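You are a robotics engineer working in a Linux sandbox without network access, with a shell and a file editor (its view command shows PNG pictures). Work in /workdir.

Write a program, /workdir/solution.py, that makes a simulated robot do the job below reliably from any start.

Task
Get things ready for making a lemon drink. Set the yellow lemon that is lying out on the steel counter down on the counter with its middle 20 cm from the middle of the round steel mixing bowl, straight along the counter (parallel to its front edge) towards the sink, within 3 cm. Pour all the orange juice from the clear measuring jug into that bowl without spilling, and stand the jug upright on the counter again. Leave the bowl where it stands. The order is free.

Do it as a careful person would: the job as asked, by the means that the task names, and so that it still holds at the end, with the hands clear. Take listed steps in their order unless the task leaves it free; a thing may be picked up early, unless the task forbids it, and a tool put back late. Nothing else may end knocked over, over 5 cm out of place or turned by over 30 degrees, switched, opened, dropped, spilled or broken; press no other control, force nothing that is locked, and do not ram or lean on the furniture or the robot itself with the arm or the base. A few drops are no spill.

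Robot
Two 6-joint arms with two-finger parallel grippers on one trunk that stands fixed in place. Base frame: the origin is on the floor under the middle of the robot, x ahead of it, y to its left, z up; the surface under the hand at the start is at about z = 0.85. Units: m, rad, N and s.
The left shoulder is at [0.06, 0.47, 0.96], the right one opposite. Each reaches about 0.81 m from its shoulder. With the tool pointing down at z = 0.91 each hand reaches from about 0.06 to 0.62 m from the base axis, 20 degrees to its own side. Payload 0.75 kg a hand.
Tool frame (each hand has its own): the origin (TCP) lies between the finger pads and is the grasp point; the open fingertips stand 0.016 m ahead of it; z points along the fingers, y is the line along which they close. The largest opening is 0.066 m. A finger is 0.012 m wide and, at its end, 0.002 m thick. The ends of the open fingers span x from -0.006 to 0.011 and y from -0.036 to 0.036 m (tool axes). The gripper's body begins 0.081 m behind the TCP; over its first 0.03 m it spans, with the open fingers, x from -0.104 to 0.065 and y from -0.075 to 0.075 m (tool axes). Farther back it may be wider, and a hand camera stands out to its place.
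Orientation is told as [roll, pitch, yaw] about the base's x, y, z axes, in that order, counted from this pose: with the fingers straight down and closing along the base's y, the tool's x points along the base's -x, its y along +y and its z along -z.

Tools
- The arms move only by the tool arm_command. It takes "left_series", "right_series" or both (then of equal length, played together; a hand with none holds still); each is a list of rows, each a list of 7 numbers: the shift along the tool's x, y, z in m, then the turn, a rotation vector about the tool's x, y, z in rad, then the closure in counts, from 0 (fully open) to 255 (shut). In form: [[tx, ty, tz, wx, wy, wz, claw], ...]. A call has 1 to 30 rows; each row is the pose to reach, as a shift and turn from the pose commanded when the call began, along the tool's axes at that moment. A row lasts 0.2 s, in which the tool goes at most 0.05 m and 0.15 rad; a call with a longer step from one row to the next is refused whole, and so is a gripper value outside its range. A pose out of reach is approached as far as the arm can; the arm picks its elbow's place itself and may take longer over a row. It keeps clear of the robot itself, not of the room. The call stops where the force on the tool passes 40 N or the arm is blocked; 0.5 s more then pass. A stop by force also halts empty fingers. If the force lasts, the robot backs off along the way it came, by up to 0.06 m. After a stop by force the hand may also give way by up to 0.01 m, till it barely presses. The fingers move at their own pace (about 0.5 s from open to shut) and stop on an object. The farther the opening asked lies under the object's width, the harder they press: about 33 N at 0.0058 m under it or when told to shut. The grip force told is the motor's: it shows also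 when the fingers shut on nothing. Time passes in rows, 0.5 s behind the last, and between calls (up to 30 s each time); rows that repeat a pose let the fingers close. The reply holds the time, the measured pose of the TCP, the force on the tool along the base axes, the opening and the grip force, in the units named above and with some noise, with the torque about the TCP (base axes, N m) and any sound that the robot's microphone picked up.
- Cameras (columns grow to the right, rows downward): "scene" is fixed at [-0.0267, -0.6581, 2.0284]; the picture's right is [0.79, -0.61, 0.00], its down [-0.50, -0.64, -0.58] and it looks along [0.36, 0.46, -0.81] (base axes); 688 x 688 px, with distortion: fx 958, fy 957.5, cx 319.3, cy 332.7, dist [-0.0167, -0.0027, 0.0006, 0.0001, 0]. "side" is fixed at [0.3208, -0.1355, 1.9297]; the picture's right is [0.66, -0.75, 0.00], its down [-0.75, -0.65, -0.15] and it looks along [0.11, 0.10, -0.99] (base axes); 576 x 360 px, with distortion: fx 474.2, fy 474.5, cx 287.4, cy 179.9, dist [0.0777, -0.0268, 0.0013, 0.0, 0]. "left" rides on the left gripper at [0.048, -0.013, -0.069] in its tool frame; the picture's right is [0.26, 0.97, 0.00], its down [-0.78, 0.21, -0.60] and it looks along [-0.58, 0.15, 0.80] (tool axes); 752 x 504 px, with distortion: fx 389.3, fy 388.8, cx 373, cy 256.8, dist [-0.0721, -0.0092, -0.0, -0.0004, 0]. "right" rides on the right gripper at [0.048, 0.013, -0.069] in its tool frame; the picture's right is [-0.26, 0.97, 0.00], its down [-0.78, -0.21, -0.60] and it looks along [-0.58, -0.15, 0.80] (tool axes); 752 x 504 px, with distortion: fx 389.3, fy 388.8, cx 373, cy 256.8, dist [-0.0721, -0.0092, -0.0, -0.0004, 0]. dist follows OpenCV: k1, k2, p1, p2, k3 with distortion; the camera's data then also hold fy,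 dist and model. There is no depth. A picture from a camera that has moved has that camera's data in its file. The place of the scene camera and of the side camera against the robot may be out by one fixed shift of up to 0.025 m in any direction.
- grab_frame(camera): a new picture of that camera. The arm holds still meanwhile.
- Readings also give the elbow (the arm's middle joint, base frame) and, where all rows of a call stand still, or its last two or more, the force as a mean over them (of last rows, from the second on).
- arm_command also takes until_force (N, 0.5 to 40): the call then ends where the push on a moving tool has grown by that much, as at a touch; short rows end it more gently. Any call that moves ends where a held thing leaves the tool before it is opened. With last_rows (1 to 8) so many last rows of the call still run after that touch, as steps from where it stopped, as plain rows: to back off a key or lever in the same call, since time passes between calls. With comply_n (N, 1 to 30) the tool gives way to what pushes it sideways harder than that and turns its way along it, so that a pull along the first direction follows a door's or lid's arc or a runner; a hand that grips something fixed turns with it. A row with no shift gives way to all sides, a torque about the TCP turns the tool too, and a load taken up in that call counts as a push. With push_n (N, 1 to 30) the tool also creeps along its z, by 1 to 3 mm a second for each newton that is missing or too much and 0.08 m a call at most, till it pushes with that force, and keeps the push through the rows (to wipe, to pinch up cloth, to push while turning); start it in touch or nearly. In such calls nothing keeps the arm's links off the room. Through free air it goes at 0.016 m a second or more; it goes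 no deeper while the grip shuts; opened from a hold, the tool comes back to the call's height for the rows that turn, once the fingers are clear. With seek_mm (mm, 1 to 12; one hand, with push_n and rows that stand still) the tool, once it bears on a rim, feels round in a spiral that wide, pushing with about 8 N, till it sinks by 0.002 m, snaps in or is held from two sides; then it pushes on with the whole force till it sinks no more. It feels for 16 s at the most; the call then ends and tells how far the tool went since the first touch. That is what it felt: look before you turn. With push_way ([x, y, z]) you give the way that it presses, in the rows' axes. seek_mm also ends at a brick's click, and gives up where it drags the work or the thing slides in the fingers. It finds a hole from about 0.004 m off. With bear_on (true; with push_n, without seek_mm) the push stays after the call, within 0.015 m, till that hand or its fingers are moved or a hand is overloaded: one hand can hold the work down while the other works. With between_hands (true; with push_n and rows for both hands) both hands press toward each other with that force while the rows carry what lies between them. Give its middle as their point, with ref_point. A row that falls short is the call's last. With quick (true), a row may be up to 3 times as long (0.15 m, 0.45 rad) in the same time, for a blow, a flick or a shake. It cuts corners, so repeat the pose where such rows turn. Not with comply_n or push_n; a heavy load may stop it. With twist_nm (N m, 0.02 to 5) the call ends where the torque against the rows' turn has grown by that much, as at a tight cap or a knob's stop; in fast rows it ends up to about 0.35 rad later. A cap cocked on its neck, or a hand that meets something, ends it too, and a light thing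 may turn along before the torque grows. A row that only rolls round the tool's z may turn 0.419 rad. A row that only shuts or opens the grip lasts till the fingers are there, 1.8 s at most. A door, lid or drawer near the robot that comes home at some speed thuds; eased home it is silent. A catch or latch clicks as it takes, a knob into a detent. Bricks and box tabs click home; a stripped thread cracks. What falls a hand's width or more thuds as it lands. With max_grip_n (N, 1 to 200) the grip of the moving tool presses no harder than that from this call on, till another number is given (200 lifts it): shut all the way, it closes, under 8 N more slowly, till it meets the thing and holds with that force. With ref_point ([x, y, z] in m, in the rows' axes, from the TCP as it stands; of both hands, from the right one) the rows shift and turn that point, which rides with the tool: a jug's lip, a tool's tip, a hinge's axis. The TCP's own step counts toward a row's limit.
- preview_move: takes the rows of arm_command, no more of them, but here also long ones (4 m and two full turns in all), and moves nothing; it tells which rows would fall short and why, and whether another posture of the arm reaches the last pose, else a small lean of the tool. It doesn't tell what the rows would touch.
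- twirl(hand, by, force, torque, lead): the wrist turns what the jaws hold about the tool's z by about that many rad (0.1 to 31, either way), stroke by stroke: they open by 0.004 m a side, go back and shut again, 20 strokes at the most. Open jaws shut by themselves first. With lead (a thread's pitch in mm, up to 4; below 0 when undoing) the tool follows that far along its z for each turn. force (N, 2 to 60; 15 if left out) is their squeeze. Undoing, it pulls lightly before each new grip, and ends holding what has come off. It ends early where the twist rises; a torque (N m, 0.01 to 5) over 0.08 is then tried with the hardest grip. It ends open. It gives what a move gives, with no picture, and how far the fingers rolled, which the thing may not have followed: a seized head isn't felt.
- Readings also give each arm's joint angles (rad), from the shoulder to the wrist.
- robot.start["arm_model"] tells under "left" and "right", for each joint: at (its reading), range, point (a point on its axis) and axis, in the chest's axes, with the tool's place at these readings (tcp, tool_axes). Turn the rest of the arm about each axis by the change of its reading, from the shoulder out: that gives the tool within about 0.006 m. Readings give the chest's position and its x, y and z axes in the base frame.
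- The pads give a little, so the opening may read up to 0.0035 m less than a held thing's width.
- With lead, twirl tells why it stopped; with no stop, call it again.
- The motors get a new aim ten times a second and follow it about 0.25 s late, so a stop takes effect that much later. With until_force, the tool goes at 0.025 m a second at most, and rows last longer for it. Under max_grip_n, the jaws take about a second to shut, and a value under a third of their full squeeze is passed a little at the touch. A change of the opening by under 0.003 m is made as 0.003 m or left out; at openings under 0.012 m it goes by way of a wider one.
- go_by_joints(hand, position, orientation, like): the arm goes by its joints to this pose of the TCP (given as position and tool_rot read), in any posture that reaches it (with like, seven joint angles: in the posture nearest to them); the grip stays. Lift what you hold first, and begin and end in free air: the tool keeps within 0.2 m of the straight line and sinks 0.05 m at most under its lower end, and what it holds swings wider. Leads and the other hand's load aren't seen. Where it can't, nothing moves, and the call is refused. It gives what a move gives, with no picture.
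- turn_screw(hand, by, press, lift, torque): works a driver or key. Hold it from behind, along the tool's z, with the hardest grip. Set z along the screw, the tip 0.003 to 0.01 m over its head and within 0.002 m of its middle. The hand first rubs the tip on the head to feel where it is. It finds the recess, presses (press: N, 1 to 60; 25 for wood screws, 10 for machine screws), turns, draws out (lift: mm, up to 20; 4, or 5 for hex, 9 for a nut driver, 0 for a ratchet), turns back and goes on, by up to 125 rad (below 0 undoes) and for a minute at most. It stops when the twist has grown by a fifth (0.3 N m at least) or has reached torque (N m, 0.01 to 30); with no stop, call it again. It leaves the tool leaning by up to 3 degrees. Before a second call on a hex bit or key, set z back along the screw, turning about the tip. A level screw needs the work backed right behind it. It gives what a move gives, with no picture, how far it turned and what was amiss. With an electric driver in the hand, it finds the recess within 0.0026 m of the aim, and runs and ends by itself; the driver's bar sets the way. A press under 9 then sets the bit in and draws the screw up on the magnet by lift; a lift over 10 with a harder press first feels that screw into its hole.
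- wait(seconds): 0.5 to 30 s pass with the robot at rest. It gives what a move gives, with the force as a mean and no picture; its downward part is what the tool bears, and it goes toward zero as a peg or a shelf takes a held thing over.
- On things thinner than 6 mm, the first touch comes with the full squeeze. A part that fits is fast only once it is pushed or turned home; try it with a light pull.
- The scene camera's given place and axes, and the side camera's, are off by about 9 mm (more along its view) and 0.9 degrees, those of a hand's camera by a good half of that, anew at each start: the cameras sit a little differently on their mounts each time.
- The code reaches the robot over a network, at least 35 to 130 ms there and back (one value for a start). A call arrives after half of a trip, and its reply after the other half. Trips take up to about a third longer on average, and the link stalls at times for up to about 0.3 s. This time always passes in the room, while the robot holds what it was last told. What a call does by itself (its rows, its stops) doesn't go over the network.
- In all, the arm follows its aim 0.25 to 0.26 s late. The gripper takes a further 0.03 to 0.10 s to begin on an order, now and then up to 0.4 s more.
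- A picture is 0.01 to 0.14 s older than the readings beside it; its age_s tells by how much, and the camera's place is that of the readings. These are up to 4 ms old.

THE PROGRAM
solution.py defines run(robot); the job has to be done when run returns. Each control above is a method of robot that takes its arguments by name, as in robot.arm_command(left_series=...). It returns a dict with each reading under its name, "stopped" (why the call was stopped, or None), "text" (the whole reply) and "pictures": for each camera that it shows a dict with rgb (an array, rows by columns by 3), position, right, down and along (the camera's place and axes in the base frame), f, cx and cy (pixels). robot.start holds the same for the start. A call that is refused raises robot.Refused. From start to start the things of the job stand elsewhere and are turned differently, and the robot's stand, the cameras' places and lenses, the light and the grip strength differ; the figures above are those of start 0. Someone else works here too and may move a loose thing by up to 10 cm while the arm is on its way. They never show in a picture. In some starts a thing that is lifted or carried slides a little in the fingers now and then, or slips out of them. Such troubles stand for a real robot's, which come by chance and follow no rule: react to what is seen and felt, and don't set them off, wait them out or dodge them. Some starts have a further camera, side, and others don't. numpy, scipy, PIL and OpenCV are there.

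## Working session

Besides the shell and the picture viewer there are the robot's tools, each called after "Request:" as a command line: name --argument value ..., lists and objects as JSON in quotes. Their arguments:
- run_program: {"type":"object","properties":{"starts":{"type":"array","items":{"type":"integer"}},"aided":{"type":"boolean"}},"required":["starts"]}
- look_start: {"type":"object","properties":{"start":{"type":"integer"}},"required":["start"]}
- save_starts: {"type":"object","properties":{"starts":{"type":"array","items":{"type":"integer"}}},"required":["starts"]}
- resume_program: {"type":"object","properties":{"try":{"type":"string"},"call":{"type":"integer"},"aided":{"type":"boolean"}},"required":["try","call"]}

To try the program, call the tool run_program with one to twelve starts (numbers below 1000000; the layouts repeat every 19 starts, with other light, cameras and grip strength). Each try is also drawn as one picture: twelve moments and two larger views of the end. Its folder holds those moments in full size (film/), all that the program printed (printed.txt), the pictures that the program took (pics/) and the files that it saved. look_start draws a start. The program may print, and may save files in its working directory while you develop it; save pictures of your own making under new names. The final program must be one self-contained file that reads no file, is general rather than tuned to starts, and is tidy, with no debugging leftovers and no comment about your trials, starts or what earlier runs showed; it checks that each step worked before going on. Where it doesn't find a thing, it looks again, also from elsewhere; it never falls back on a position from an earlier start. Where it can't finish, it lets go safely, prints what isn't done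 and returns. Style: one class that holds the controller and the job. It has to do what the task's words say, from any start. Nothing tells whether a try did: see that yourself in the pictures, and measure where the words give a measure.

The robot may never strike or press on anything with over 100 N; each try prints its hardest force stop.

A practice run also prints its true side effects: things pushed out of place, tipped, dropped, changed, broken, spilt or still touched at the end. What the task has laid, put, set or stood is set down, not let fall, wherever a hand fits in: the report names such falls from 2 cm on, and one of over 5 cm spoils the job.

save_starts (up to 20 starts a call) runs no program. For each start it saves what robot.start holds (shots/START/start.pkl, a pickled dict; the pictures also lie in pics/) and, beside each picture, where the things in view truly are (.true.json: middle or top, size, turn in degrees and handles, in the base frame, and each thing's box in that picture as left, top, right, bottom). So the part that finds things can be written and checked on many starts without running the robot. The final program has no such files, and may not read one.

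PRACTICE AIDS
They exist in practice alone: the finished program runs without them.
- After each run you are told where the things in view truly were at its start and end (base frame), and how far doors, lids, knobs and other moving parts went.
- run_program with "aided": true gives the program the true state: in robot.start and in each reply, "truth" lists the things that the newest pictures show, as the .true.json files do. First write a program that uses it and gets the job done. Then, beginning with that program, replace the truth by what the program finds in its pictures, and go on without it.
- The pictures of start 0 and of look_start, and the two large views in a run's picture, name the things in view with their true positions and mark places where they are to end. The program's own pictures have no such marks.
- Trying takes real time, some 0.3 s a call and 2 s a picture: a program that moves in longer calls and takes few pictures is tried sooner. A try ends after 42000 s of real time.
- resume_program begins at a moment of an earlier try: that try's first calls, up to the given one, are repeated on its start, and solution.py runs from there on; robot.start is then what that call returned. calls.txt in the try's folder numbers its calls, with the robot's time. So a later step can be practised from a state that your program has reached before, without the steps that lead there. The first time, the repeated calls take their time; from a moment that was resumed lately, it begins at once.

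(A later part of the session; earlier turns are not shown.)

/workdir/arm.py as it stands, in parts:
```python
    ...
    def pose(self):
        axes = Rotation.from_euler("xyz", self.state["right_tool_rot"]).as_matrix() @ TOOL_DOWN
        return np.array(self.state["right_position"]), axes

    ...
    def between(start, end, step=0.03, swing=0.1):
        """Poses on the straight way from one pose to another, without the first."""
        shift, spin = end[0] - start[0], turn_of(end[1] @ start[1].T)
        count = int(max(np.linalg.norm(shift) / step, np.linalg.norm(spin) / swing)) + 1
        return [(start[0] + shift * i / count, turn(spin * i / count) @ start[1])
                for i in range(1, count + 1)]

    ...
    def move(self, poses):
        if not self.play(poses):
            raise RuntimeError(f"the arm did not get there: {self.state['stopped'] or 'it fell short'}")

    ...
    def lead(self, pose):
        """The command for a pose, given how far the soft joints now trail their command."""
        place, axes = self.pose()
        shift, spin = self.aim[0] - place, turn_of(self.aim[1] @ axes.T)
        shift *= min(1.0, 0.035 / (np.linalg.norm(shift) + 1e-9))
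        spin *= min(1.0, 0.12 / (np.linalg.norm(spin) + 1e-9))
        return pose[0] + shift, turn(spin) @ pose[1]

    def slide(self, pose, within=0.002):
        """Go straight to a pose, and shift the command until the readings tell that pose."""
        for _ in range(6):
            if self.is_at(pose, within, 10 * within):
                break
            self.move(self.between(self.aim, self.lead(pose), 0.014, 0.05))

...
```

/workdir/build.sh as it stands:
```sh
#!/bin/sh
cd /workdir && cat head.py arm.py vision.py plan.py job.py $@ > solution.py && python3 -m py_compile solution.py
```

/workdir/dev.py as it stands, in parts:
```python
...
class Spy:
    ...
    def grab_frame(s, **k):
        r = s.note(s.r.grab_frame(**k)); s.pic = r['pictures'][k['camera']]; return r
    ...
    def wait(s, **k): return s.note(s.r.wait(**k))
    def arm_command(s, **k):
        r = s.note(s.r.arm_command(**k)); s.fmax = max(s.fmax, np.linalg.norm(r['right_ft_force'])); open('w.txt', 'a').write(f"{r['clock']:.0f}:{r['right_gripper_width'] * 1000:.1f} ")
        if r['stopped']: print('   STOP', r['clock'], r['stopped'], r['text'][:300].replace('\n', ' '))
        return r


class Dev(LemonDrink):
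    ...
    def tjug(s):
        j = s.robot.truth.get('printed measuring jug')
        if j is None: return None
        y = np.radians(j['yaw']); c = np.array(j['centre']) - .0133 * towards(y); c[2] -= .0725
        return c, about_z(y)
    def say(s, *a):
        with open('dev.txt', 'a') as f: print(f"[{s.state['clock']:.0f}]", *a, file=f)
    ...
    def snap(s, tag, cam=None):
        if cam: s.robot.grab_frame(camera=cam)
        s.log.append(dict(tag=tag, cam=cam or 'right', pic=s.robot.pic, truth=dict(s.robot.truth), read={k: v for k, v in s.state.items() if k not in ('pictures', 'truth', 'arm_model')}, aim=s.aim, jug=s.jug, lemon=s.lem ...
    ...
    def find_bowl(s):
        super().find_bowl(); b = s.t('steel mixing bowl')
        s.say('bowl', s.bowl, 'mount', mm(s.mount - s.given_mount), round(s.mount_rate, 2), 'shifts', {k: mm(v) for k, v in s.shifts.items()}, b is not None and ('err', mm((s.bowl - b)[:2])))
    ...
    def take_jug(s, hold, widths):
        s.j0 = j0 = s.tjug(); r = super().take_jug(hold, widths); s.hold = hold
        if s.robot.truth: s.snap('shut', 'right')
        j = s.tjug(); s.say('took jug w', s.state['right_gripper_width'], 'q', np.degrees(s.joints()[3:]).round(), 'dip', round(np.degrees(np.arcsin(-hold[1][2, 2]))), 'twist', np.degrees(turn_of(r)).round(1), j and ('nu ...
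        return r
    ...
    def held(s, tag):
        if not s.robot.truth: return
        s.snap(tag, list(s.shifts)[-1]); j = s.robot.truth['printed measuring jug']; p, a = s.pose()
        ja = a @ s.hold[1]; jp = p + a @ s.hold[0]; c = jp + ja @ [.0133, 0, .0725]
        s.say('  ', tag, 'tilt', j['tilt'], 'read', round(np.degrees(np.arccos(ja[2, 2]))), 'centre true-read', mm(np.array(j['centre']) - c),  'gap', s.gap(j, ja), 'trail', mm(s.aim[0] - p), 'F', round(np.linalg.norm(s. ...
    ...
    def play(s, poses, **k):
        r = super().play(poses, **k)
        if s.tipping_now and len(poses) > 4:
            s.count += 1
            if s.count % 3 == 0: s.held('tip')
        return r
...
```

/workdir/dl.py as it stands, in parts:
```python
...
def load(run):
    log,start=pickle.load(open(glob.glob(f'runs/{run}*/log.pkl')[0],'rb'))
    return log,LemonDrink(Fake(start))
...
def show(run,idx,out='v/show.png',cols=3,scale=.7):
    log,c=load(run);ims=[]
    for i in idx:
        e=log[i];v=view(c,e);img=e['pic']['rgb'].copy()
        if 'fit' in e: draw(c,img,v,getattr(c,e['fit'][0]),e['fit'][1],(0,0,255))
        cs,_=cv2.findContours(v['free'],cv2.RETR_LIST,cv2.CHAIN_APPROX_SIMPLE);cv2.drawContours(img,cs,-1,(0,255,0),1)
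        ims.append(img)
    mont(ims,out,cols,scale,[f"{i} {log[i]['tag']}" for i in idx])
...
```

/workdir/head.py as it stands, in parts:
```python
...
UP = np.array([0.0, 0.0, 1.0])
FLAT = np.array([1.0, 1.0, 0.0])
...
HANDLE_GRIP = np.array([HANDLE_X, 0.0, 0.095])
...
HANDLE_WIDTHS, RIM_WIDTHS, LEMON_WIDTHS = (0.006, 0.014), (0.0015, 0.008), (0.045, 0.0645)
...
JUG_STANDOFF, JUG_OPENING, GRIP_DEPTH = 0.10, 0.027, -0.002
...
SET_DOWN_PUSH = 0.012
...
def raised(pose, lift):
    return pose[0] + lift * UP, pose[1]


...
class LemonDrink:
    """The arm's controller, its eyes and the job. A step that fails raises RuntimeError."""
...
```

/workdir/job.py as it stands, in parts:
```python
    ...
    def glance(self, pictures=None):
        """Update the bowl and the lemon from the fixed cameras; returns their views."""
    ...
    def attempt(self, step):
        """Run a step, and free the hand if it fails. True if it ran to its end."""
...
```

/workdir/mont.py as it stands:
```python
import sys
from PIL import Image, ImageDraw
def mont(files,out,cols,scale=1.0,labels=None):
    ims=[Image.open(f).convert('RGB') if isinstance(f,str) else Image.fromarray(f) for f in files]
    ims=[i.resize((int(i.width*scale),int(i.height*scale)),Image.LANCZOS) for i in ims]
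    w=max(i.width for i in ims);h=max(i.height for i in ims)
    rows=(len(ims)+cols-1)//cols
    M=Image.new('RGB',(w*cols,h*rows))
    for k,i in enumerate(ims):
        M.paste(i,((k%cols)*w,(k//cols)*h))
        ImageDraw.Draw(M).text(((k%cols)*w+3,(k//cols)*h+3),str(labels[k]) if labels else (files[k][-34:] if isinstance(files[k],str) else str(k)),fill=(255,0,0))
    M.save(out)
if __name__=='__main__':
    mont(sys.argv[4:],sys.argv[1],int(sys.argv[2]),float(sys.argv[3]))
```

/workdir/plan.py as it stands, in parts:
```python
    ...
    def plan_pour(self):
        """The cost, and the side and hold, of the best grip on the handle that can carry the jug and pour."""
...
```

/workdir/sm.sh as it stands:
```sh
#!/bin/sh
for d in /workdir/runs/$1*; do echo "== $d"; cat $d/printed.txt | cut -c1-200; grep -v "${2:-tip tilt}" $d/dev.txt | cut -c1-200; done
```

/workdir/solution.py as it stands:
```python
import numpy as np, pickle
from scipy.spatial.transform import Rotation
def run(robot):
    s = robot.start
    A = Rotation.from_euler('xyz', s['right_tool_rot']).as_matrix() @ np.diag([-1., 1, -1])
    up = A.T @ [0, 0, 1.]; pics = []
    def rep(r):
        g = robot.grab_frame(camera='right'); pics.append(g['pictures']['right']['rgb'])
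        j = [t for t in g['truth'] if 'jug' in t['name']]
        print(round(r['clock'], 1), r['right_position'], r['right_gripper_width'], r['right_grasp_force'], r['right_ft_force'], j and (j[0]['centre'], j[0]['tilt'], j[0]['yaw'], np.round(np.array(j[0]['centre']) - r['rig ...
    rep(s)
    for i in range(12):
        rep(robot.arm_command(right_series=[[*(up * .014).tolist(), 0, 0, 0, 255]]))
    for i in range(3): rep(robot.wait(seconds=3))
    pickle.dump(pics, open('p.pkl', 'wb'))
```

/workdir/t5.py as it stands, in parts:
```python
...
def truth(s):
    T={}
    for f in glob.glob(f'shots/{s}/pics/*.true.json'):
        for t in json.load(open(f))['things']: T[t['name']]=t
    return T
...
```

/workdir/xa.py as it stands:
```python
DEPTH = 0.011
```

```bash
cd /workdir && grep -H "^DEPTH" runs/01[67]*/solution.py; ./sm.sh 017_start56; ./sm.sh 016_start56 | head -12; for r in 016_start39 016_start56 017_start39; do cat runs/$r/w.txt; echo; done; python3 - <<'EOF'
import pickle,cv2
from mont import mont
p=pickle.load(open('runs/019_start62/p.pkl','rb'))
mont([p[i] for i in (0,5,6,7)],'v/show.png',2,1.0,['0','5','6','7'])
EOF
```

```text
runs/016_start39/solution.py:DEPTH = -0.003
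runs/016_start56/solution.py:DEPTH = -0.003
runs/017_start39/solution.py:DEPTH = 0.011
runs/017_start56/solution.py:DEPTH = 0.011
== /workdir/runs/017_start56
   STOP 34.9 stopped in row 1 (right hand): the force on the tool passed its limit at 40 N (the readings are from after the stop); the commanded pose is now the measured one clock: 34.9 left_position:
pour_juice: the arm did not get there: stopped in row 1 (right hand): the force on the tool passed its limit at 40 N (the readings are from after the stop); the commanded pose is now the measured one
shut on nothing 0.0
[5]   track bowl_shape #0 rate 0.43 shift [-32, -11, -18] rot [-2.7  3.1 -1.2]
[5] bowl [0.471 0.165 0.85 ] mount [-1, 3, -6] 0.53 shifts {'scene': [-18, 5, 0], 'side': [-11, 4, 0]} ('err', [6, -5])
[12]   jug_in #1 match 0.47 juice 0.46
[12] jug [ 0.378 -0.385  0.848] 94 level 0.0295 ('err', [4, -3, -1], 1)
[16]   track filled_jug_shape #2 rate 0.41 shift [-14, -19, -9] rot [-1.8  2.5 -2.6]
[22]   track filled_jug_shape #3 rate 0.37 shift [7, -5, 6] rot [ 0.2 -1.7 -1.6]
[26]   track filled_jug_shape #4 rate 0.34 shift [1, 4, 0] rot [-0.  -0.5 -0.4]
[29]   track filled_jug_shape #5 rate 0.36 shift [1, 1, 0] rot [-0.1 -0.8 -0.9]
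[35] FAILED pour_juice
[39]   free [([0.304, -0.05, 0.878], -90.0, 0), ([0.384, -0.368, 0.922], 93.0, 0)]
== /workdir/runs/016_start56
shut on nothing 0.0
[6]   track bowl_shape #0 rate 0.41 shift [-32, -10, -18] rot [-2.7  3.2 -1.7]
[6] bowl [0.472 0.165 0.85 ] mount [-1, 3, -6] 0.53 shifts {'scene': [-17, 5, 0], 'side': [-10, 4, 0]} ('err', [7, -5])
[12]   jug_in #1 match 0.47 juice 0.47
[12] jug [ 0.378 -0.385  0.848] 94 level 0.0295 ('err', [3, -3, -1], 1)
[18]   track filled_jug_shape #2 rate 0.41 shift [-14, -19, -9] rot [-1.9  3.2 -1.8]
[23]   track filled_jug_shape #3 rate 0.28 shift [13, -8, 7] rot [ 0.8 -1.4 -0.2]
[28]   track filled_jug_shape #4 rate 0.31 shift [17, -1, -7] rot [1.5 0.1 0.3]
[32]   track filled_jug_shape #5 rate 0.27 shift [-7, 10, 4] rot [ 0.5  0.1 -1.4]
[35]   pre-shut jug [10, -4, 0] -5 handle in read tool [8, 16, -1]
[36] took jug w 0.0099 q [-104.   39.  129.] dip 25 twist [ 1.9 -3.2  0. ] ('nudged', [12, -3, 1], -4)
7:66.1 13:66.1 19:66.1 22:27.0 25:27.0 26:27.0 29:27.0 32:27.0 35:27.0 37:9.1 40:8.7 41:8.7 45:8.7 48:8.4 52:8.4 54:8.4 56:6.5 59:6.5 61:6.5 63:6.1 65:6.1 67:6.1 70:6.1 72:6.1 74:6.1 79:6.1 80:6.1 81:6.1 82:6.1 83:6.1 85:6.1 87:6.1 89:6.1 90:6.1 96:5.7 99:5.3 103:5.3 105:5.7 106:5.7 107:26.6 109:26.6 110:65.7 114:65.7 118:0.0 
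6:66.0 12:66.0 18:66.0 21:27.0 23:27.0 27:27.0 28:27.0 32:26.8 35:27.0 36:9.9 39:9.6 40:9.6 44:9.6 47:9.6 51:9.6 53:9.6 56:9.6 58:9.6 60:9.6 62:9.4 64:9.4 67:9.1 69:9.1 71:9.1 73:9.1 74:9.1 80:9.1 80:9.1 81:9.1 82:9.1 84:9.1 86:9.1 88:9.1 89:9.1 91:9.1 97:9.1 100:9.1 103:9.1 105:9.9 106:9.4 108:27.3 110:27.3 111:66.0 115:66.0 118:0.0 
6:66.1 12:66.1 17:66.1 20:27.0 23:27.0 26:27.0 29:27.0 31:27.0 33:8.0 36:8.0 37:8.0 41:8.0 44:8.0 48:8.0 50:8.0 52:8.0 55:8.0 57:8.0 59:8.0 61:7.6 63:7.6 66:7.6 68:7.6 70:7.6 76:7.6 76:7.6 77:7.6 78:7.6 78:7.6 79:7.6 81:7.6 83:7.6 85:7.6 86:7.6 88:6.1 94:6.1 97:4.9 100:4.2 103:4.6 104:4.6 105:26.6 107:26.6 108:66.1 112:66.1 116:0.0 
```

View /workdir/v/show.png

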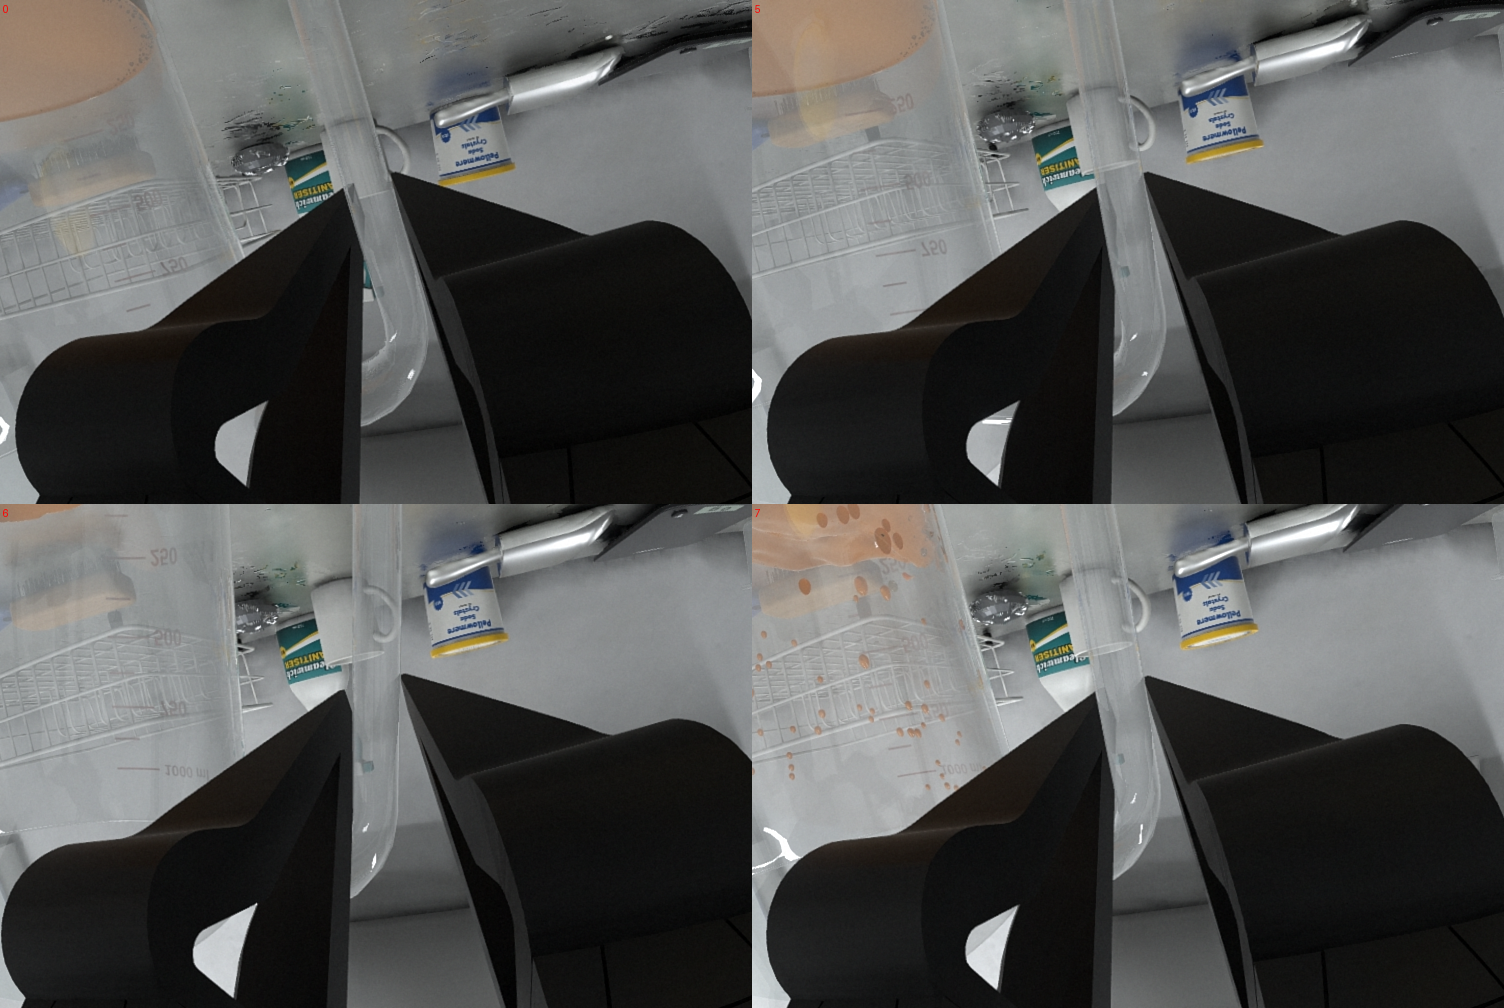

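```bash
cd /workdir && cat > x4.py <<'EOF'

GRIP_DEPTH = DEPTH
HANDLE_GRIP[2] = HEIGHT
class X(Dev):
    def shut_on(s, name, widths, squeeze): super().shut_on(name, (0.002, 0.014), SQUEEZE)
    def tip(s, poses):
        s.held('staged'); s.snap('inhand', 'right'); s.state = s.robot.wait(seconds=1); s.held('staged')
        raise KeyboardInterrupt
def run(robot):
    d = X(Spy(robot))
    try:
        d.glance(robot.start['pictures']); d.find_bowl(); d.attempt(d.pour_juice)
    except KeyboardInterrupt: pass
    finally: pickle.dump((d.log, dict(robot.start)), open('log.pkl', 'wb'))
EOF
cat > ih.py <<'EOF'
from dl import *
ims=[];lab=[]
for pat in sys.argv[1:]:
  for r in sorted(glob.glob(f'runs/{pat}*')):
    log,c=load(r[5:])
    for e in log:
        if e['tag'] in('shut','inhand') and e['read']['right_gripper_width']<.02:
            ims.append(e['pic']['rgb'][0:440]);lab.append(r[5:]+' '+e['tag'])
mont(ims,'v/show.png',4,.6,lab)
EOF
echo "DEPTH, HEIGHT, SQUEEZE = 0.011, 0.095, 200" > xa.py; ./build.sh dev.py xa.py x4.py
```

```text
(no output)
```

Request:
run_program --starts '[62,67,75]' --aided true

```text
start 62: the program ran to its end; ended at 79 s after 31 calls; force stops 0; side effects: milk jug is still touched; picture: runs/020_start62/film.png
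truly, at the start (base frame, m): lemon middle [0.318, 0.014, 0.878], turned 171.0 degrees; steel counter top top [0.625, -0.28, 0.85], turned -90.0 degrees; printed measuring jug middle [0.38, -0.196, 0.922], turned 86.0 degrees; steel mixing bowl middle [0.473, 0.23, 0.912], turned -90.0 degrees; nail brush middle [0.56, -0.35, 0.867], turned -102.0 degrees; dish brush middle [0.57, -0.54, 0.87], turned -86.0 degrees; scouring pad middle [0.6, 0.52, 0.855]
truly, at the end (base frame, m): lemon middle [0.318, 0.014, 0.878], turned 171.0 degrees; steel counter top top [0.625, -0.28, 0.85], turned -90.0 degrees; printed measuring jug middle [0.271, 0.09, 1.109], turned -174.0 degrees; steel mixing bowl middle [0.473, 0.23, 0.912], turned -90.0 degrees; scouring pad middle [0.6, 0.52, 0.855]

start 67: the program ran to its end; ended at 20 s after 8 calls; force stops 0; side effects: none; picture: runs/020_start67/film.png
truly, at the start (base frame, m): lemon middle [0.337, -0.041, 0.878], turned -166.0 degrees; steel counter top top [0.625, -0.33, 0.85], turned -90.0 degrees; printed measuring jug middle [0.334, -0.268, 0.922], turned -59.0 degrees; steel mixing bowl middle [0.485, 0.189, 0.912], turned -90.0 degrees; nail brush middle [0.56, -0.4, 0.867], turned -102.0 degrees; dish brush middle [0.57, -0.59, 0.87], turned -86.0 degrees; scouring pad middle [0.6, 0.47, 0.855]
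truly, at the end (base frame, m): lemon middle [0.337, -0.041, 0.878], turned -166.0 degrees; steel counter top top [0.625, -0.33, 0.85], turned -90.0 degrees; printed measuring jug middle [0.334, -0.268, 0.922], turned -59.0 degrees; steel mixing bowl middle [0.485, 0.189, 0.912], turned -90.0 degrees; nail brush middle [0.56, -0.4, 0.867], turned -102.0 degrees; scouring pad middle [0.6, 0.47, 0.855]
pour_juice: the jug stands awkwardly for the wrist

start 75: the program ran to its end; ended at 69 s after 27 calls; force stops 1, the hardest at 47 N; side effects: none; picture: runs/020_start75/film.png
truly, at the start (base frame, m): lemon middle [0.304, -0.05, 0.878], turned -90.0 degrees; steel counter top top [0.625, -0.38, 0.85], turned -90.0 degrees; printed measuring jug middle [0.374, -0.369, 0.922], turned 93.0 degrees; steel mixing bowl middle [0.465, 0.17, 0.912], turned -90.0 degrees; scouring pad middle [0.6, 0.42, 0.855]
truly, at the end (base frame, m): lemon middle [0.304, -0.05, 0.878], turned -90.0 degrees; steel counter top top [0.625, -0.38, 0.85], turned -90.0 degrees; printed measuring jug middle [0.385, -0.367, 0.922], turned 94.0 degrees; steel mixing bowl middle [0.465, 0.17, 0.912], turned -90.0 degrees; nail brush middle [0.544, -0.45, 0.867], turned -102.0 degrees; scouring pad middle [0.6, 0.42, 0.855]
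   STOP 64.4 stopped in row 1 (right hand): the force on the tool passed its limit at 47 N (the readings are from after the stop); the commanded pose is now the measured one clock: 64.4 left_position: [0.3, 0.4704, 1.1581] left_tool_rot: [-0.002, 0.005, 0.0] left_ft_force: [-0.3, -0.9, 0.0] left_wrist_torque: [0.06, -0.02, -0.01] left_gripper_width: 0.066 left_grasp_force: 0.0 left_joint angles: [-0.003, -0.339, 0.0, 1.587, 0.003, 1.901, -0.003] left_elbow: [0.0172, 0.4
pour_juice: the arm did not get there: stopped in row 1 (right hand): the force on the tool passed its limit at 47 N (the readings are from after the stop); the commanded pose is now the measured one
```

```bash
cd /workdir && for r in runs/020*; do grep -h "pre-shut\|took\|staged\|FAIL" $r/dev.txt | cut -c1-170; cat $r/w.txt | tr ' ' '\n' | awk -F: '$2<20' | tr '\n' ' '; echo; done; python3 ih.py 020
```

```text
[62]   pre-shut jug [11, -3, 0] -1 handle in read tool [1, -4, 0]
[64] took jug w 0.0095 q [-83.  58. 120.] dip 25 twist [2.9 0.5 0. ] ('nudged', [12, 0, 1], -1)
[75]    staged tilt 11 read 1 centre true-read [-3, 13, -10] gap (84, 'lipz', 192, 'lip', [-108, -132]) trail [-1, 0, 16] F 18 w 0.0095
[78]    staged tilt 11 read 1 centre true-read [-3, 11, -12] gap (84, 'lipz', 193, 'lip', [-108, -132]) trail [0, -1, 14] F 15 w 0.0095
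64:9.5 67:9.5 68:9.5 72:9.5 75:9.5 
[20] FAILED pour_juice

[64] FAILED pour_juice
```

View /workdir/v/show.png

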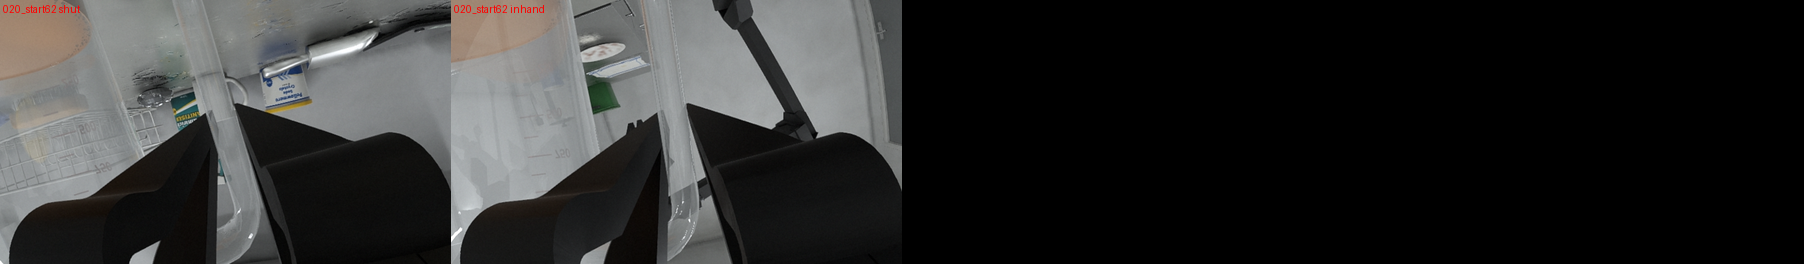

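```bash
cd /workdir && cat > x3.py <<'EOF'
import numpy as np, pickle
from scipy.spatial.transform import Rotation
def run(robot):
    s = robot.start
    A = Rotation.from_euler('xyz', s['right_tool_rot']).as_matrix() @ np.diag([-1., 1, -1])
    up = A.T @ [0, 0, 1.]; pics = []
    def rep(r):
        g = robot.grab_frame(camera='right'); pics.append(g['pictures']['right']['rgb'])
        j = [t for t in g['truth'] if 'jug' in t['name']]
        print(round(r['clock'], 2), g.get('clock'), g['pictures']['right'].get('age_s'), r['right_gripper_width'], r['right_grasp_force'], j and (j[0]['centre'], j[0]['tilt'], j[0]['yaw'], np.round(np.array(j[0]['centre']) - r['right_position'], 3).tolist()))
    rep(s)
    for i in range(6):
        r = robot.arm_command(right_series=[[*(up * .014).tolist(), 0, 0, 0, 255]]); rep(r)
    print(r['text'])
    for i in range(11): rep(r)
    pickle.dump(pics, open('p.pkl', 'wb'))
EOF
cp x3.py solution.py
```

```text
(no output)
```

Request:
resume_program --try "018_start62" --call 23 --aided true

```text
start 62: the program ran to its end; ended at 71 s after 24 calls; force stops 0; side effects: milk jug is still touched; picture: runs/021_start62/film.png
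truly, at the start (base frame, m): lemon middle [0.318, 0.014, 0.878], turned 171.0 degrees; steel counter top top [0.625, -0.28, 0.85], turned -90.0 degrees; printed measuring jug middle [0.38, -0.196, 0.922], turned 86.0 degrees; steel mixing bowl middle [0.473, 0.23, 0.912], turned -90.0 degrees; nail brush middle [0.56, -0.35, 0.867], turned -102.0 degrees; dish brush middle [0.57, -0.54, 0.87], turned -86.0 degrees; scouring pad middle [0.6, 0.52, 0.855]
truly, at the end (base frame, m): lemon middle [0.318, 0.014, 0.878], turned 171.0 degrees; steel counter top top [0.625, -0.28, 0.85], turned -90.0 degrees; printed measuring jug middle [0.383, -0.191, 0.965], turned 85.0 degrees; steel mixing bowl middle [0.473, 0.23, 0.912], turned -90.0 degrees; nail brush middle [0.56, -0.35, 0.867], turned -102.0 degrees; scouring pad middle [0.6, 0.52, 0.855]
64.2 None 0.088 0.0095 30.0 ([0.38, -0.195, 0.923], 0, 86.0, [-0.005, -0.082, -0.026])
65.1 None 0.086 0.0095 30.1 ([0.38, -0.195, 0.922], 0, 86.0, [-0.005, -0.082, -0.027])
66.0 None 0.072 0.0095 29.8 ([0.38, -0.195, 0.926], 3, 87.0, [-0.004, -0.082, -0.03])
66.9 None 0.084 0.01 29.9 ([0.383, -0.193, 0.926], 3, 86.0, [-0.002, -0.081, -0.047])
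67.8 None 0.093 0.0095 30.5 ([0.383, -0.193, 0.937], 3, 85.0, [-0.002, -0.081, -0.047])
68.7 None 0.092 0.0095 30.1 ([0.383, -0.192, 0.95], 4, 85.0, [-0.002, -0.081, -0.047])
69.6 None 0.08 0.0095 29.5 ([0.383, -0.191, 0.964], 4, 85.0, [-0.002, -0.08, -0.047])
clock: 69.6
left_position: [0.3004, 0.4698, 1.1578]
left_tool_rot: [0.005, 0.009, 0.0]
left_ft_force: [0.5, -0.3, -0.5]
left_wrist_torque: [0.02, 0.0, 0.02]
left_gripper_width: 0.066
left_grasp_force: 0.0
left_joint angles: [0.005, -0.337, 0.0, 1.585, -0.005, 1.901, 0.002]
left_elbow: [0.0172, 0.47, 1.2629]
right_position: [0.3847, -0.1106, 1.0112]
right_tool_rot: [-0.143, -1.117, 0.122]
right_ft_force: [0.8, -2.2, -12.6]
right_wrist_torque: [0.44, -0.04, 0.35]
right_gripper_width: 0.0095
right_grasp_force: 29.5
right_joint angles: [1.194, 0.236, 0.0, 1.819, -1.29, 1.084, 1.836]
right_elbow: [0.1071, -0.3509, 1.2378]
right joints allow a turn about the tool's z of: [1.222, -4.887]
chest position: [0.0, 0.0, 0.96]
chest axes: [[1.0, 0.0, 0.0], [0.0, 1.0, 0.0], [0.0, 0.0, 1.0]]
69.6 None 0.07 0.0095 29.5 ([0.383, -0.191, 0.964], 4, 85.0, [-0.002, -0.08, -0.047])
69.6 None 0.07 0.0095 29.5 ([0.383, -0.191, 0.964], 4, 85.0, [-0.002, -0.08, -0.047])
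69.6 None 0.07 0.0095 29.5 ([0.383, -0.191, 0.964], 4, 85.0, [-0.002, -0.08, -0.047])
69.6 None 0.093 0.0095 29.5 ([0.383, -0.191, 0.964], 4, 85.0, [-0.002, -0.08, -0.047])
69.6 None 0.083 0.0095 29.5 ([0.383, -0.191, 0.964], 4, 85.0, [-0.002, -0.08, -0.047])
69.6 None 0.093 0.0095 29.5 ([0.383, -0.191, 0.964], 4, 85.0, [-0.002, -0.08, -0.047])
69.6 None 0.093 0.0095 29.5 ([0.383, -0.191, 0.964], 4, 85.0, [-0.002, -0.08, -0.047])
69.6 None 0.069 0.0095 29.5 ([0.383, -0.191, 0.965], 4, 85.0, [-0.002, -0.08, -0.046])
69.6 None 0.093 0.0095 29.5 ([0.383, -0.191, 0.965], 4, 85.0, [-0.002, -0.08, -0.046])
69.6 None 0.069 0.0095 29.5 ([0.383, -0.191, 0.965], 4, 85.0, [-0.002, -0.08, -0.046])
69.6 None 0.069 0.0095 29.5 ([0.383, -0.191, 0.965], 4, 85.0, [-0.002, -0.08, -0.046])
```

```bash
cd /workdir && tail -14 runs/021_start62/calls.txt | tr '\n' ';'; python3 - <<'EOF'
import pickle,cv2
from mont import mont
p=pickle.load(open('runs/021_start62/p.pkl','rb'))
mont(p[5:17],'v/show.png',4,.6,[str(i) for i in range(5,17)])
EOF
```

```text
34 68.8 s grab_frame;35 69.6 s arm_command;36 69.7 s grab_frame;37 69.8 s grab_frame;38 69.9 s grab_frame;39 70.0 s grab_frame;40 70.1 s grab_frame;41 70.2 s grab_frame;42 70.3 s grab_frame;43 70.4 s grab_frame;44 70.5 s grab_frame;45 70.6 s grab_frame;46 70.7 s grab_frame;47 70.8 s grab_frame;
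```

View /workdir/v/show.png

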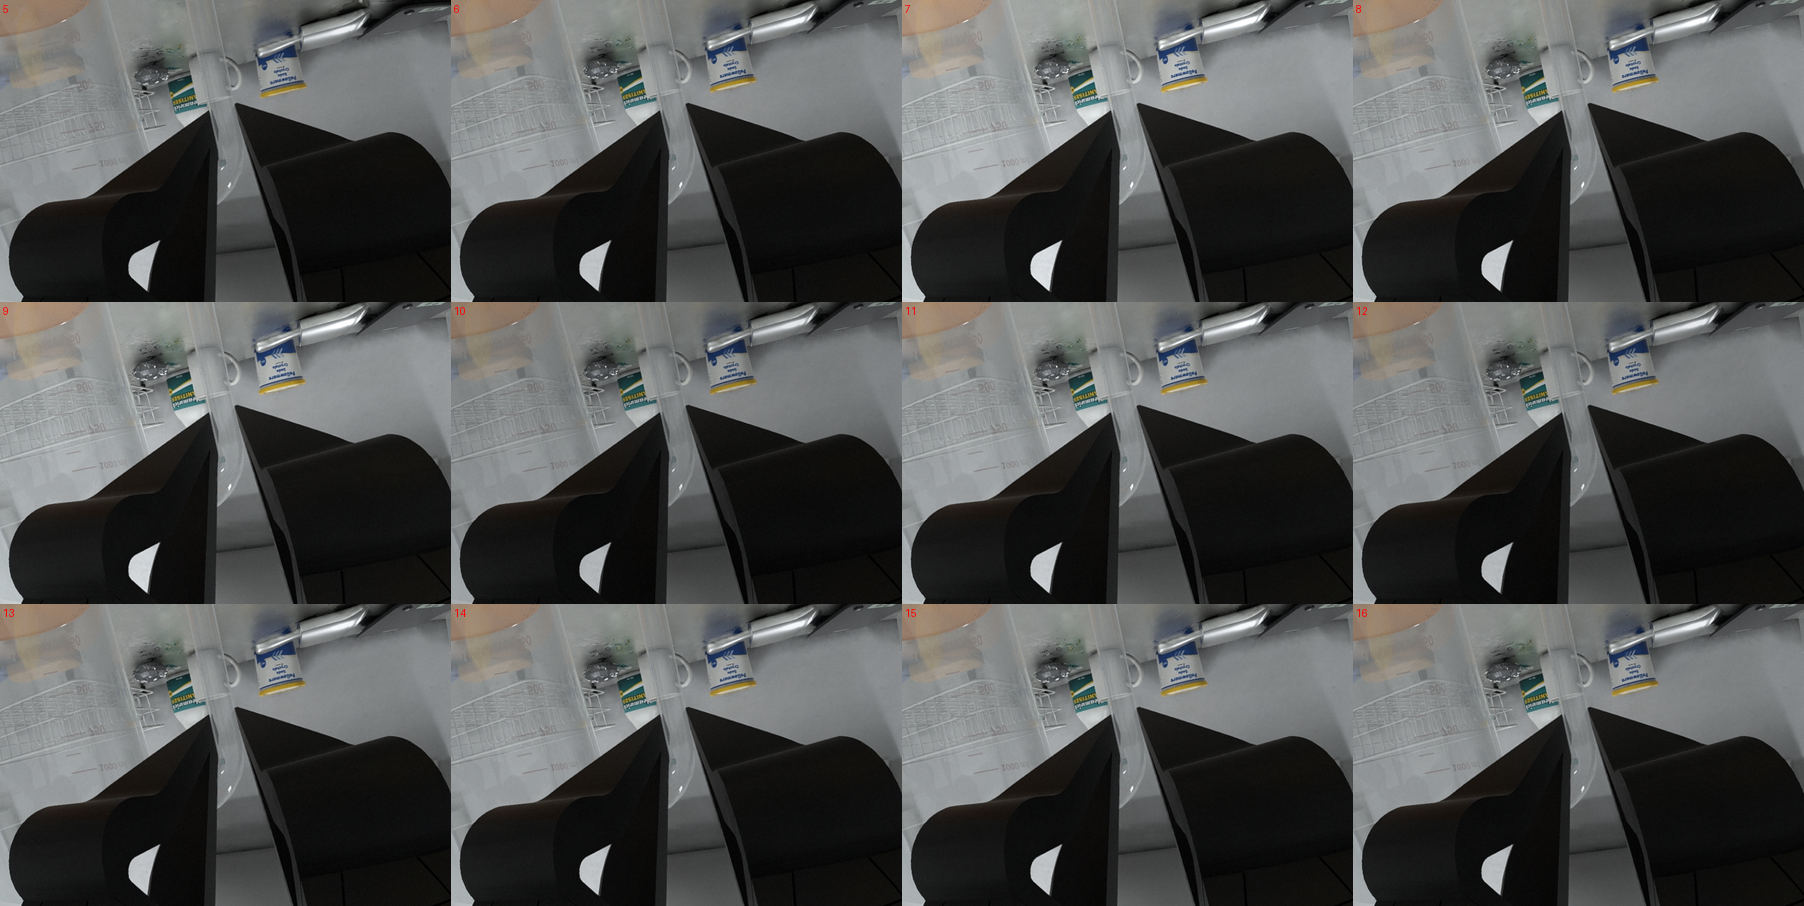

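```bash
cd /workdir
cat > x5.py <<'EOF'

GRIP_DEPTH = DEPTH
HANDLE_GRIP[2] = HEIGHT
class X(Dev):
    def shut_on(s, name, widths, squeeze): LemonDrink.shut_on(s, name, (0.002, 0.014), SQUEEZE)
    def jug_hold(s, point, side, dip): return super().jug_hold(point, side, DIP or dip)
    def rel(s):
        j = s.robot.truth['printed measuring jug']; p, a = s.pose()
        return f"w{s.state['right_gripper_width']*1000:.1f}/F{s.state['right_grasp_force']:.0f}/t{j['tilt']}/z{(j['centre'][2]-p[2])*1000:.0f}"
    def empty_jug(s):
        side, hold = s.plan_pour()[1]
        s.take_jug(hold, HANDLE_WIDTHS); j0, g0 = s.tjug(), s.pose()
        for n in range(CYCLES):
            out = [s.rel()]; base = s.taken_at
            s.move(s.between(s.aim, raised(s.aim, .14), .014)); s.robot.grab_frame(camera='right'); out.append(s.rel())
            for k in range(4):
                s.move(s.between(s.aim, raised(s.aim, (-1) ** k * .05), .014)); out.append(s.rel())
            s.snap('inhand', 'right'); out.append(s.rel())
            s.move(s.between(s.aim, raised(base, 0.03), 0.012)); place, axes = s.lead(base)
            s.play(s.between(s.aim, (place * FLAT + (base[0][2] - SET_DOWN_PUSH) * UP, axes), 0.004)); s.play([raised(s.aim, s.pose()[0][2] - s.aim[0][2])])
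            s.opening, s.taken_at = JUG_OPENING, None; s.play([s.aim] * 3); s.robot.grab_frame(camera='right')
            j = s.tjug(); R = j[1] @ j0[1].T; s.say('CYC', *out)
            s.slide((j[0] + R @ (g0[0] - j0[0]), R @ g0[1])); s.opening = 0.0; s.play([s.aim] * 3, max_grip_n=SQUEEZE); s.taken_at = s.pose()
        raise KeyboardInterrupt
def run(robot):
    d = X(Spy(robot))
    try:
        d.glance(robot.start['pictures']); d.find_bowl(); d.attempt(d.pour_juice)
    except KeyboardInterrupt: pass
    finally: pickle.dump((d.log, dict(robot.start)), open('log.pkl', 'wb'))
EOF
cat > cy.sh <<'EOF'
for r in runs/$1*; do echo $r; grep -h "pre-shut\|took\|CYC\|FAIL" $r/dev.txt | cut -c1-170; done
EOF
echo "DEPTH, HEIGHT, SQUEEZE, DIP, CYCLES = -0.002, 0.095, 200, None, 6" > xa.py; ./build.sh dev.py xa.py x5.py
```

```text
(no output)
```

Request:
run_program --starts '[62,67,75,39]' --aided true

```text
start 62: the program ran to its end; ended at 191 s after 122 calls; force stops 0; side effects: milk jug is still touched; picture: runs/022_start62/film.png
truly, at the start (base frame, m): lemon middle [0.318, 0.014, 0.878], turned 171.0 degrees; steel counter top top [0.625, -0.28, 0.85], turned -90.0 degrees; printed measuring jug middle [0.38, -0.196, 0.922], turned 86.0 degrees; steel mixing bowl middle [0.473, 0.23, 0.912], turned -90.0 degrees; nail brush middle [0.56, -0.35, 0.867], turned -102.0 degrees; dish brush middle [0.57, -0.54, 0.87], turned -86.0 degrees; scouring pad middle [0.6, 0.52, 0.855]
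truly, at the end (base frame, m): lemon middle [0.318, 0.014, 0.878], turned 171.0 degrees; steel counter top top [0.625, -0.28, 0.85], turned -90.0 degrees; printed measuring jug middle [0.405, -0.183, 0.923], turned 99.0 degrees; steel mixing bowl middle [0.473, 0.23, 0.912], turned -90.0 degrees; nail brush middle [0.56, -0.35, 0.867], turned -102.0 degrees; scouring pad middle [0.6, 0.52, 0.855]; hand scoop middle [0.78, 0.03, 0.871], turned -85.0 degrees; used mug middle [0.81, -0.17, 0.897], turned 110.0 degrees; steel scourer middle [0.782, -0.3, 0.866]

start 67: the program ran to its end; ended at 151 s after 89 calls; force stops 0; side effects: spilled 19 ml or g; something was spilt; picture: runs/022_start67/film.png
truly, at the start (base frame, m): lemon middle [0.337, -0.041, 0.878], turned -166.0 degrees; steel counter top top [0.625, -0.33, 0.85], turned -90.0 degrees; printed measuring jug middle [0.334, -0.268, 0.922], turned -59.0 degrees; steel mixing bowl middle [0.485, 0.189, 0.912], turned -90.0 degrees; nail brush middle [0.56, -0.4, 0.867], turned -102.0 degrees; dish brush middle [0.57, -0.59, 0.87], turned -86.0 degrees; scouring pad middle [0.6, 0.47, 0.855]
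truly, at the end (base frame, m): lemon middle [0.337, -0.041, 0.878], turned -166.0 degrees; steel counter top top [0.625, -0.33, 0.85], turned -90.0 degrees; printed measuring jug middle [0.381, -0.298, 0.922], turned -63.0 degrees; steel mixing bowl middle [0.485, 0.189, 0.912], turned -90.0 degrees; nail brush middle [0.56, -0.4, 0.867], turned -102.0 degrees; scouring pad middle [0.6, 0.47, 0.855]
pour_juice: what the hand held has slipped out

start 75: the program ran to its end; ended at 178 s after 112 calls; force stops 0; side effects: milk jug is still touched; picture: runs/022_start75/film.png
truly, at the start (base frame, m): lemon middle [0.304, -0.05, 0.878], turned -90.0 degrees; steel counter top top [0.625, -0.38, 0.85], turned -90.0 degrees; printed measuring jug middle [0.374, -0.369, 0.922], turned 93.0 degrees; steel mixing bowl middle [0.465, 0.17, 0.912], turned -90.0 degrees; scouring pad middle [0.6, 0.42, 0.855]
truly, at the end (base frame, m): lemon middle [0.304, -0.05, 0.878], turned -90.0 degrees; steel counter top top [0.625, -0.38, 0.85], turned -90.0 degrees; printed measuring jug middle [0.4, -0.38, 0.923], turned 101.0 degrees; steel mixing bowl middle [0.465, 0.17, 0.912], turned -90.0 degrees; nail brush middle [0.544, -0.45, 0.867], turned -102.0 degrees; dish brush middle [0.554, -0.64, 0.87], turned -86.0 degrees; steel scourer middle [0.782, -0.401, 0.866]; used mug middle [0.794, -0.27, 0.897], turned 110.0 degrees; scouring pad middle [0.6, 0.42, 0.855]

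start 39: the program ran to its end; ended at 182 s after 114 calls; force stops 0; side effects: milk jug is still touched; picture: runs/022_start39/film.png
truly, at the start (base frame, m): lemon middle [0.314, -0.042, 0.878], turned -102.0 degrees; steel counter top top [0.625, -0.33, 0.85], turned -90.0 degrees; printed measuring jug middle [0.323, -0.283, 0.922], turned 72.0 degrees; steel mixing bowl middle [0.471, 0.209, 0.912], turned -90.0 degrees; nail brush middle [0.543, -0.4, 0.867], turned -102.0 degrees; dish brush middle [0.553, -0.59, 0.87], turned -86.0 degrees; scouring pad middle [0.6, 0.47, 0.855]
truly, at the end (base frame, m): lemon middle [0.314, -0.042, 0.878], turned -102.0 degrees; steel counter top top [0.625, -0.33, 0.85], turned -90.0 degrees; printed measuring jug middle [0.323, -0.277, 0.923], turned 64.0 degrees; steel mixing bowl middle [0.471, 0.209, 0.912], turned -90.0 degrees; nail brush middle [0.543, -0.4, 0.867], turned -102.0 degrees; scouring pad middle [0.6, 0.47, 0.855]; used mug middle [0.793, -0.22, 0.897], turned 110.0 degrees
```

```bash
cd /workdir; sh cy.sh 022
```

```text
runs/022_start39
[66]   pre-shut jug [0, 0, 0] 0 handle in read tool [10, -20, 9]
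[68] took jug w 0.0087 q [-77.  72. 129.] dip 25 twist [2.5 3.1 0. ] ('nudged', [1, 1, 0], 0)
[83] CYC w8.7/F33/t0/z-34 w8.7/F33/t5/z-43 w8.7/F33/t5/z-44 w8.7/F34/t7/z-48 w8.4/F33/t5/z-45 w8.7/F33/t7/z-48 w8.7/F33/t7/z-48
[102] CYC w8.4/F33/t0/z-32 w8.4/F33/t7/z-46 w8.4/F33/t7/z-46 w8.4/F33/t9/z-50 w8.4/F33/t7/z-46 w8.4/F33/t9/z-49 w8.4/F33/t9/z-50
[120] CYC w8.7/F34/t0/z-32 w8.7/F33/t6/z-45 w8.7/F33/t6/z-45 w8.7/F33/t8/z-48 w8.7/F33/t6/z-45 w8.4/F33/t10/z-50 w8.4/F33/t10/z-50
[139] CYC w8.7/F33/t0/z-32 w6.1/F33/t21/z-46 w6.1/F33/t21/z-47 w6.1/F33/t22/z-49 w6.1/F34/t21/z-47 w6.1/F33/t22/z-50 w6.1/F33/t22/z-50
[158] CYC w8.0/F33/t0/z-33 w8.4/F33/t5/z-48 w8.4/F33/t5/z-49 w8.4/F33/t7/z-52 w8.4/F33/t5/z-49 w8.4/F33/t7/z-52 w8.4/F33/t7/z-52
[177] CYC w8.4/F33/t0/z-36 w8.4/F33/t5/z-46 w8.4/F32/t5/z-46 w8.4/F33/t7/z-48 w8.4/F34/t5/z-46 w8.4/F33/t7/z-48 w8.4/F33/t7/z-48
runs/022_start62
[61]   pre-shut jug [0, 0, 0] 0 handle in read tool [2, -2, 4]
[63] took jug w 0.0095 q [-82.  60. 120.] dip 25 twist [2.9 0.4 0. ] ('nudged', [0, 1, 0], 0)
[80] CYC w9.5/F30/t0/z-25 w9.5/F30/t3/z-28 w9.5/F30/t3/z-28 w9.5/F30/t5/z-31 w9.5/F30/t3/z-28 w9.5/F29/t5/z-31 w9.5/F29/t5/z-31
[101] CYC w9.5/F30/t0/z-26 w9.7/F30/t8/z-41 w9.7/F30/t8/z-41 w9.7/F30/t9/z-43 w9.7/F30/t8/z-41 w9.7/F30/t9/z-43 w9.7/F30/t9/z-43
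[123] CYC w9.5/F30/t0/z-25 w9.7/F30/t6/z-34 w9.7/F30/t6/z-34 w9.2/F30/t9/z-42 w9.0/F30/t7/z-39 w9.0/F30/t9/z-42 w9.0/F30/t9/z-43
[144] CYC w9.5/F31/t0/z-24 w9.5/F30/t4/z-30 w9.5/F30/t4/z-29 w9.5/F30/t6/z-32 w9.5/F30/t4/z-29 w9.5/F30/t6/z-32 w9.5/F30/t6/z-32
[166] CYC w9.5/F30/t0/z-25 w9.5/F30/t5/z-31 w9.5/F29/t5/z-32 w9.5/F30/t7/z-34 w9.5/F30/t5/z-31 w9.5/F30/t7/z-34 w9.5/F30/t7/z-35
[187] CYC w9.5/F30/t0/z-24 w9.5/F30/t4/z-30 w9.5/F30/t4/z-30 w9.5/F30/t6/z-33 w9.5/F29/t4/z-30 w9.5/F30/t6/z-33 w9.5/F30/t6/z-34
runs/022_start67
[59]   pre-shut jug [0, 0, 0] 0 handle in read tool [6, -2, -1]
[60] took jug w 0.0094 q [ 149.   27. -162.] dip 25 twist [3.1 0.6 0. ] ('nudged', [-1, 1, 1], 0)
[77] CYC w9.4/F33/t0/z-26 w9.6/F33/t6/z-24 w9.6/F33/t6/z-23 w9.6/F33/t7/z-25 w9.6/F33/t6/z-24 w9.6/F33/t7/z-25 w9.6/F33/t7/z-25
[96] CYC w9.6/F33/t0/z-24 w9.6/F33/t6/z-23 w9.6/F33/t6/z-22 w9.6/F33/t7/z-24 w9.6/F33/t9/z-28 w9.4/F34/t10/z-29 w9.4/F34/t10/z-30
[115] CYC w9.4/F33/t0/z-26 w8.9/F33/t14/z-33 w8.9/F33/t14/z-32 w8.9/F34/t13/z-34 w8.9/F33/t14/z-32 w8.9/F33/t13/z-34 w8.9/F33/t13/z-34
[135] CYC w9.4/F33/t0/z-25 w9.6/F33/t16/z-38 w9.6/F34/t16/z-38 w9.6/F33/t14/z-38 w9.6/F33/t16/z-38 w9.6/F33/t14/z-38 w9.6/F33/t14/z-38
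[146] FAILED pour_juice
runs/022_start75
[64]   pre-shut jug [4, -1, 1] 0 handle in read tool [4, 17, -5]
[65] took jug w 0.0094 q [-103.   40.  131.] dip 25 twist [ 1.7 -3.1  0. ] ('nudged', [4, -1, 1], 0)
[81] CYC w9.4/F33/t0/z-24 w9.4/F33/t2/z-18 w9.4/F33/t3/z-16 w9.5/F33/t8/z-26 w9.5/F33/t7/z-21 w9.5/F33/t8/z-25 w9.5/F33/t8/z-25
[100] CYC w9.4/F33/t0/z-24 w9.4/F33/t3/z-18 w9.4/F33/t3/z-16 w9.4/F33/t5/z-19 w9.5/F33/t3/z-15 w9.5/F34/t5/z-19 w9.5/F34/t5/z-19
[119] CYC w9.4/F33/t0/z-23 w9.5/F33/t2/z-40 w9.5/F32/t2/z-38 w9.5/F33/t4/z-41 w9.5/F33/t2/z-37 w9.5/F33/t4/z-42 w9.5/F33/t4/z-42
[137] CYC w9.4/F33/t0/z-22 w9.5/F32/t4/z-33 w9.5/F33/t4/z-31 w9.5/F33/t3/z-34 w9.5/F33/t3/z-31 w9.5/F33/t3/z-34 w9.5/F33/t3/z-34
[156] CYC w9.4/F33/t0/z-23 w9.4/F33/t2/z-14 w9.4/F32/t2/z-13 w9.4/F33/t4/z-16 w9.4/F33/t2/z-12 w9.4/F33/t4/z-16 w9.4/F33/t4/z-16
[176] CYC w9.4/F33/t0/z-23 w9.4/F33/t3/z-16 w9.5/F32/t3/z-14 w9.5/F33/t5/z-18 w9.5/F33/t3/z-14 w9.5/F33/t5/z-18 w9.5/F33/t5/z-18
```

```bash
cd /workdir && cat > ih.py <<'EOF'
from dl import *
ims=[];lab=[]
for pat in sys.argv[2:]:
  for r in sorted(glob.glob(f'runs/{pat}*')):
    log,c=load(r[5:]);E=[e for e in log if e['tag']=='inhand'];n=int(sys.argv[1])
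    for k in range(n):
        ims.append(E[k]['pic']['rgb'][0:400] if k<len(E) else np.zeros((400,752,3),np.uint8));lab.append(r[5:]+f' {k}')
mont(ims,'v/show.png',6,.42,lab)
EOF
python3 ih.py 6 022; cat runs/022_start67/w.txt | tr ' ' '\n' | tail -22 | tr '\n' ' '
```

```text
117:27.4 118:9.4 122:9.6 123:9.6 124:9.6 126:9.6 127:9.6 129:9.6 132:9.6 134:9.6 135:26.9 137:26.4 138:26.4 139:26.4 140:26.4 141:26.4 142:26.4 144:0.0 146:0.0 148:26.9 150:26.9 151:66.0 
```

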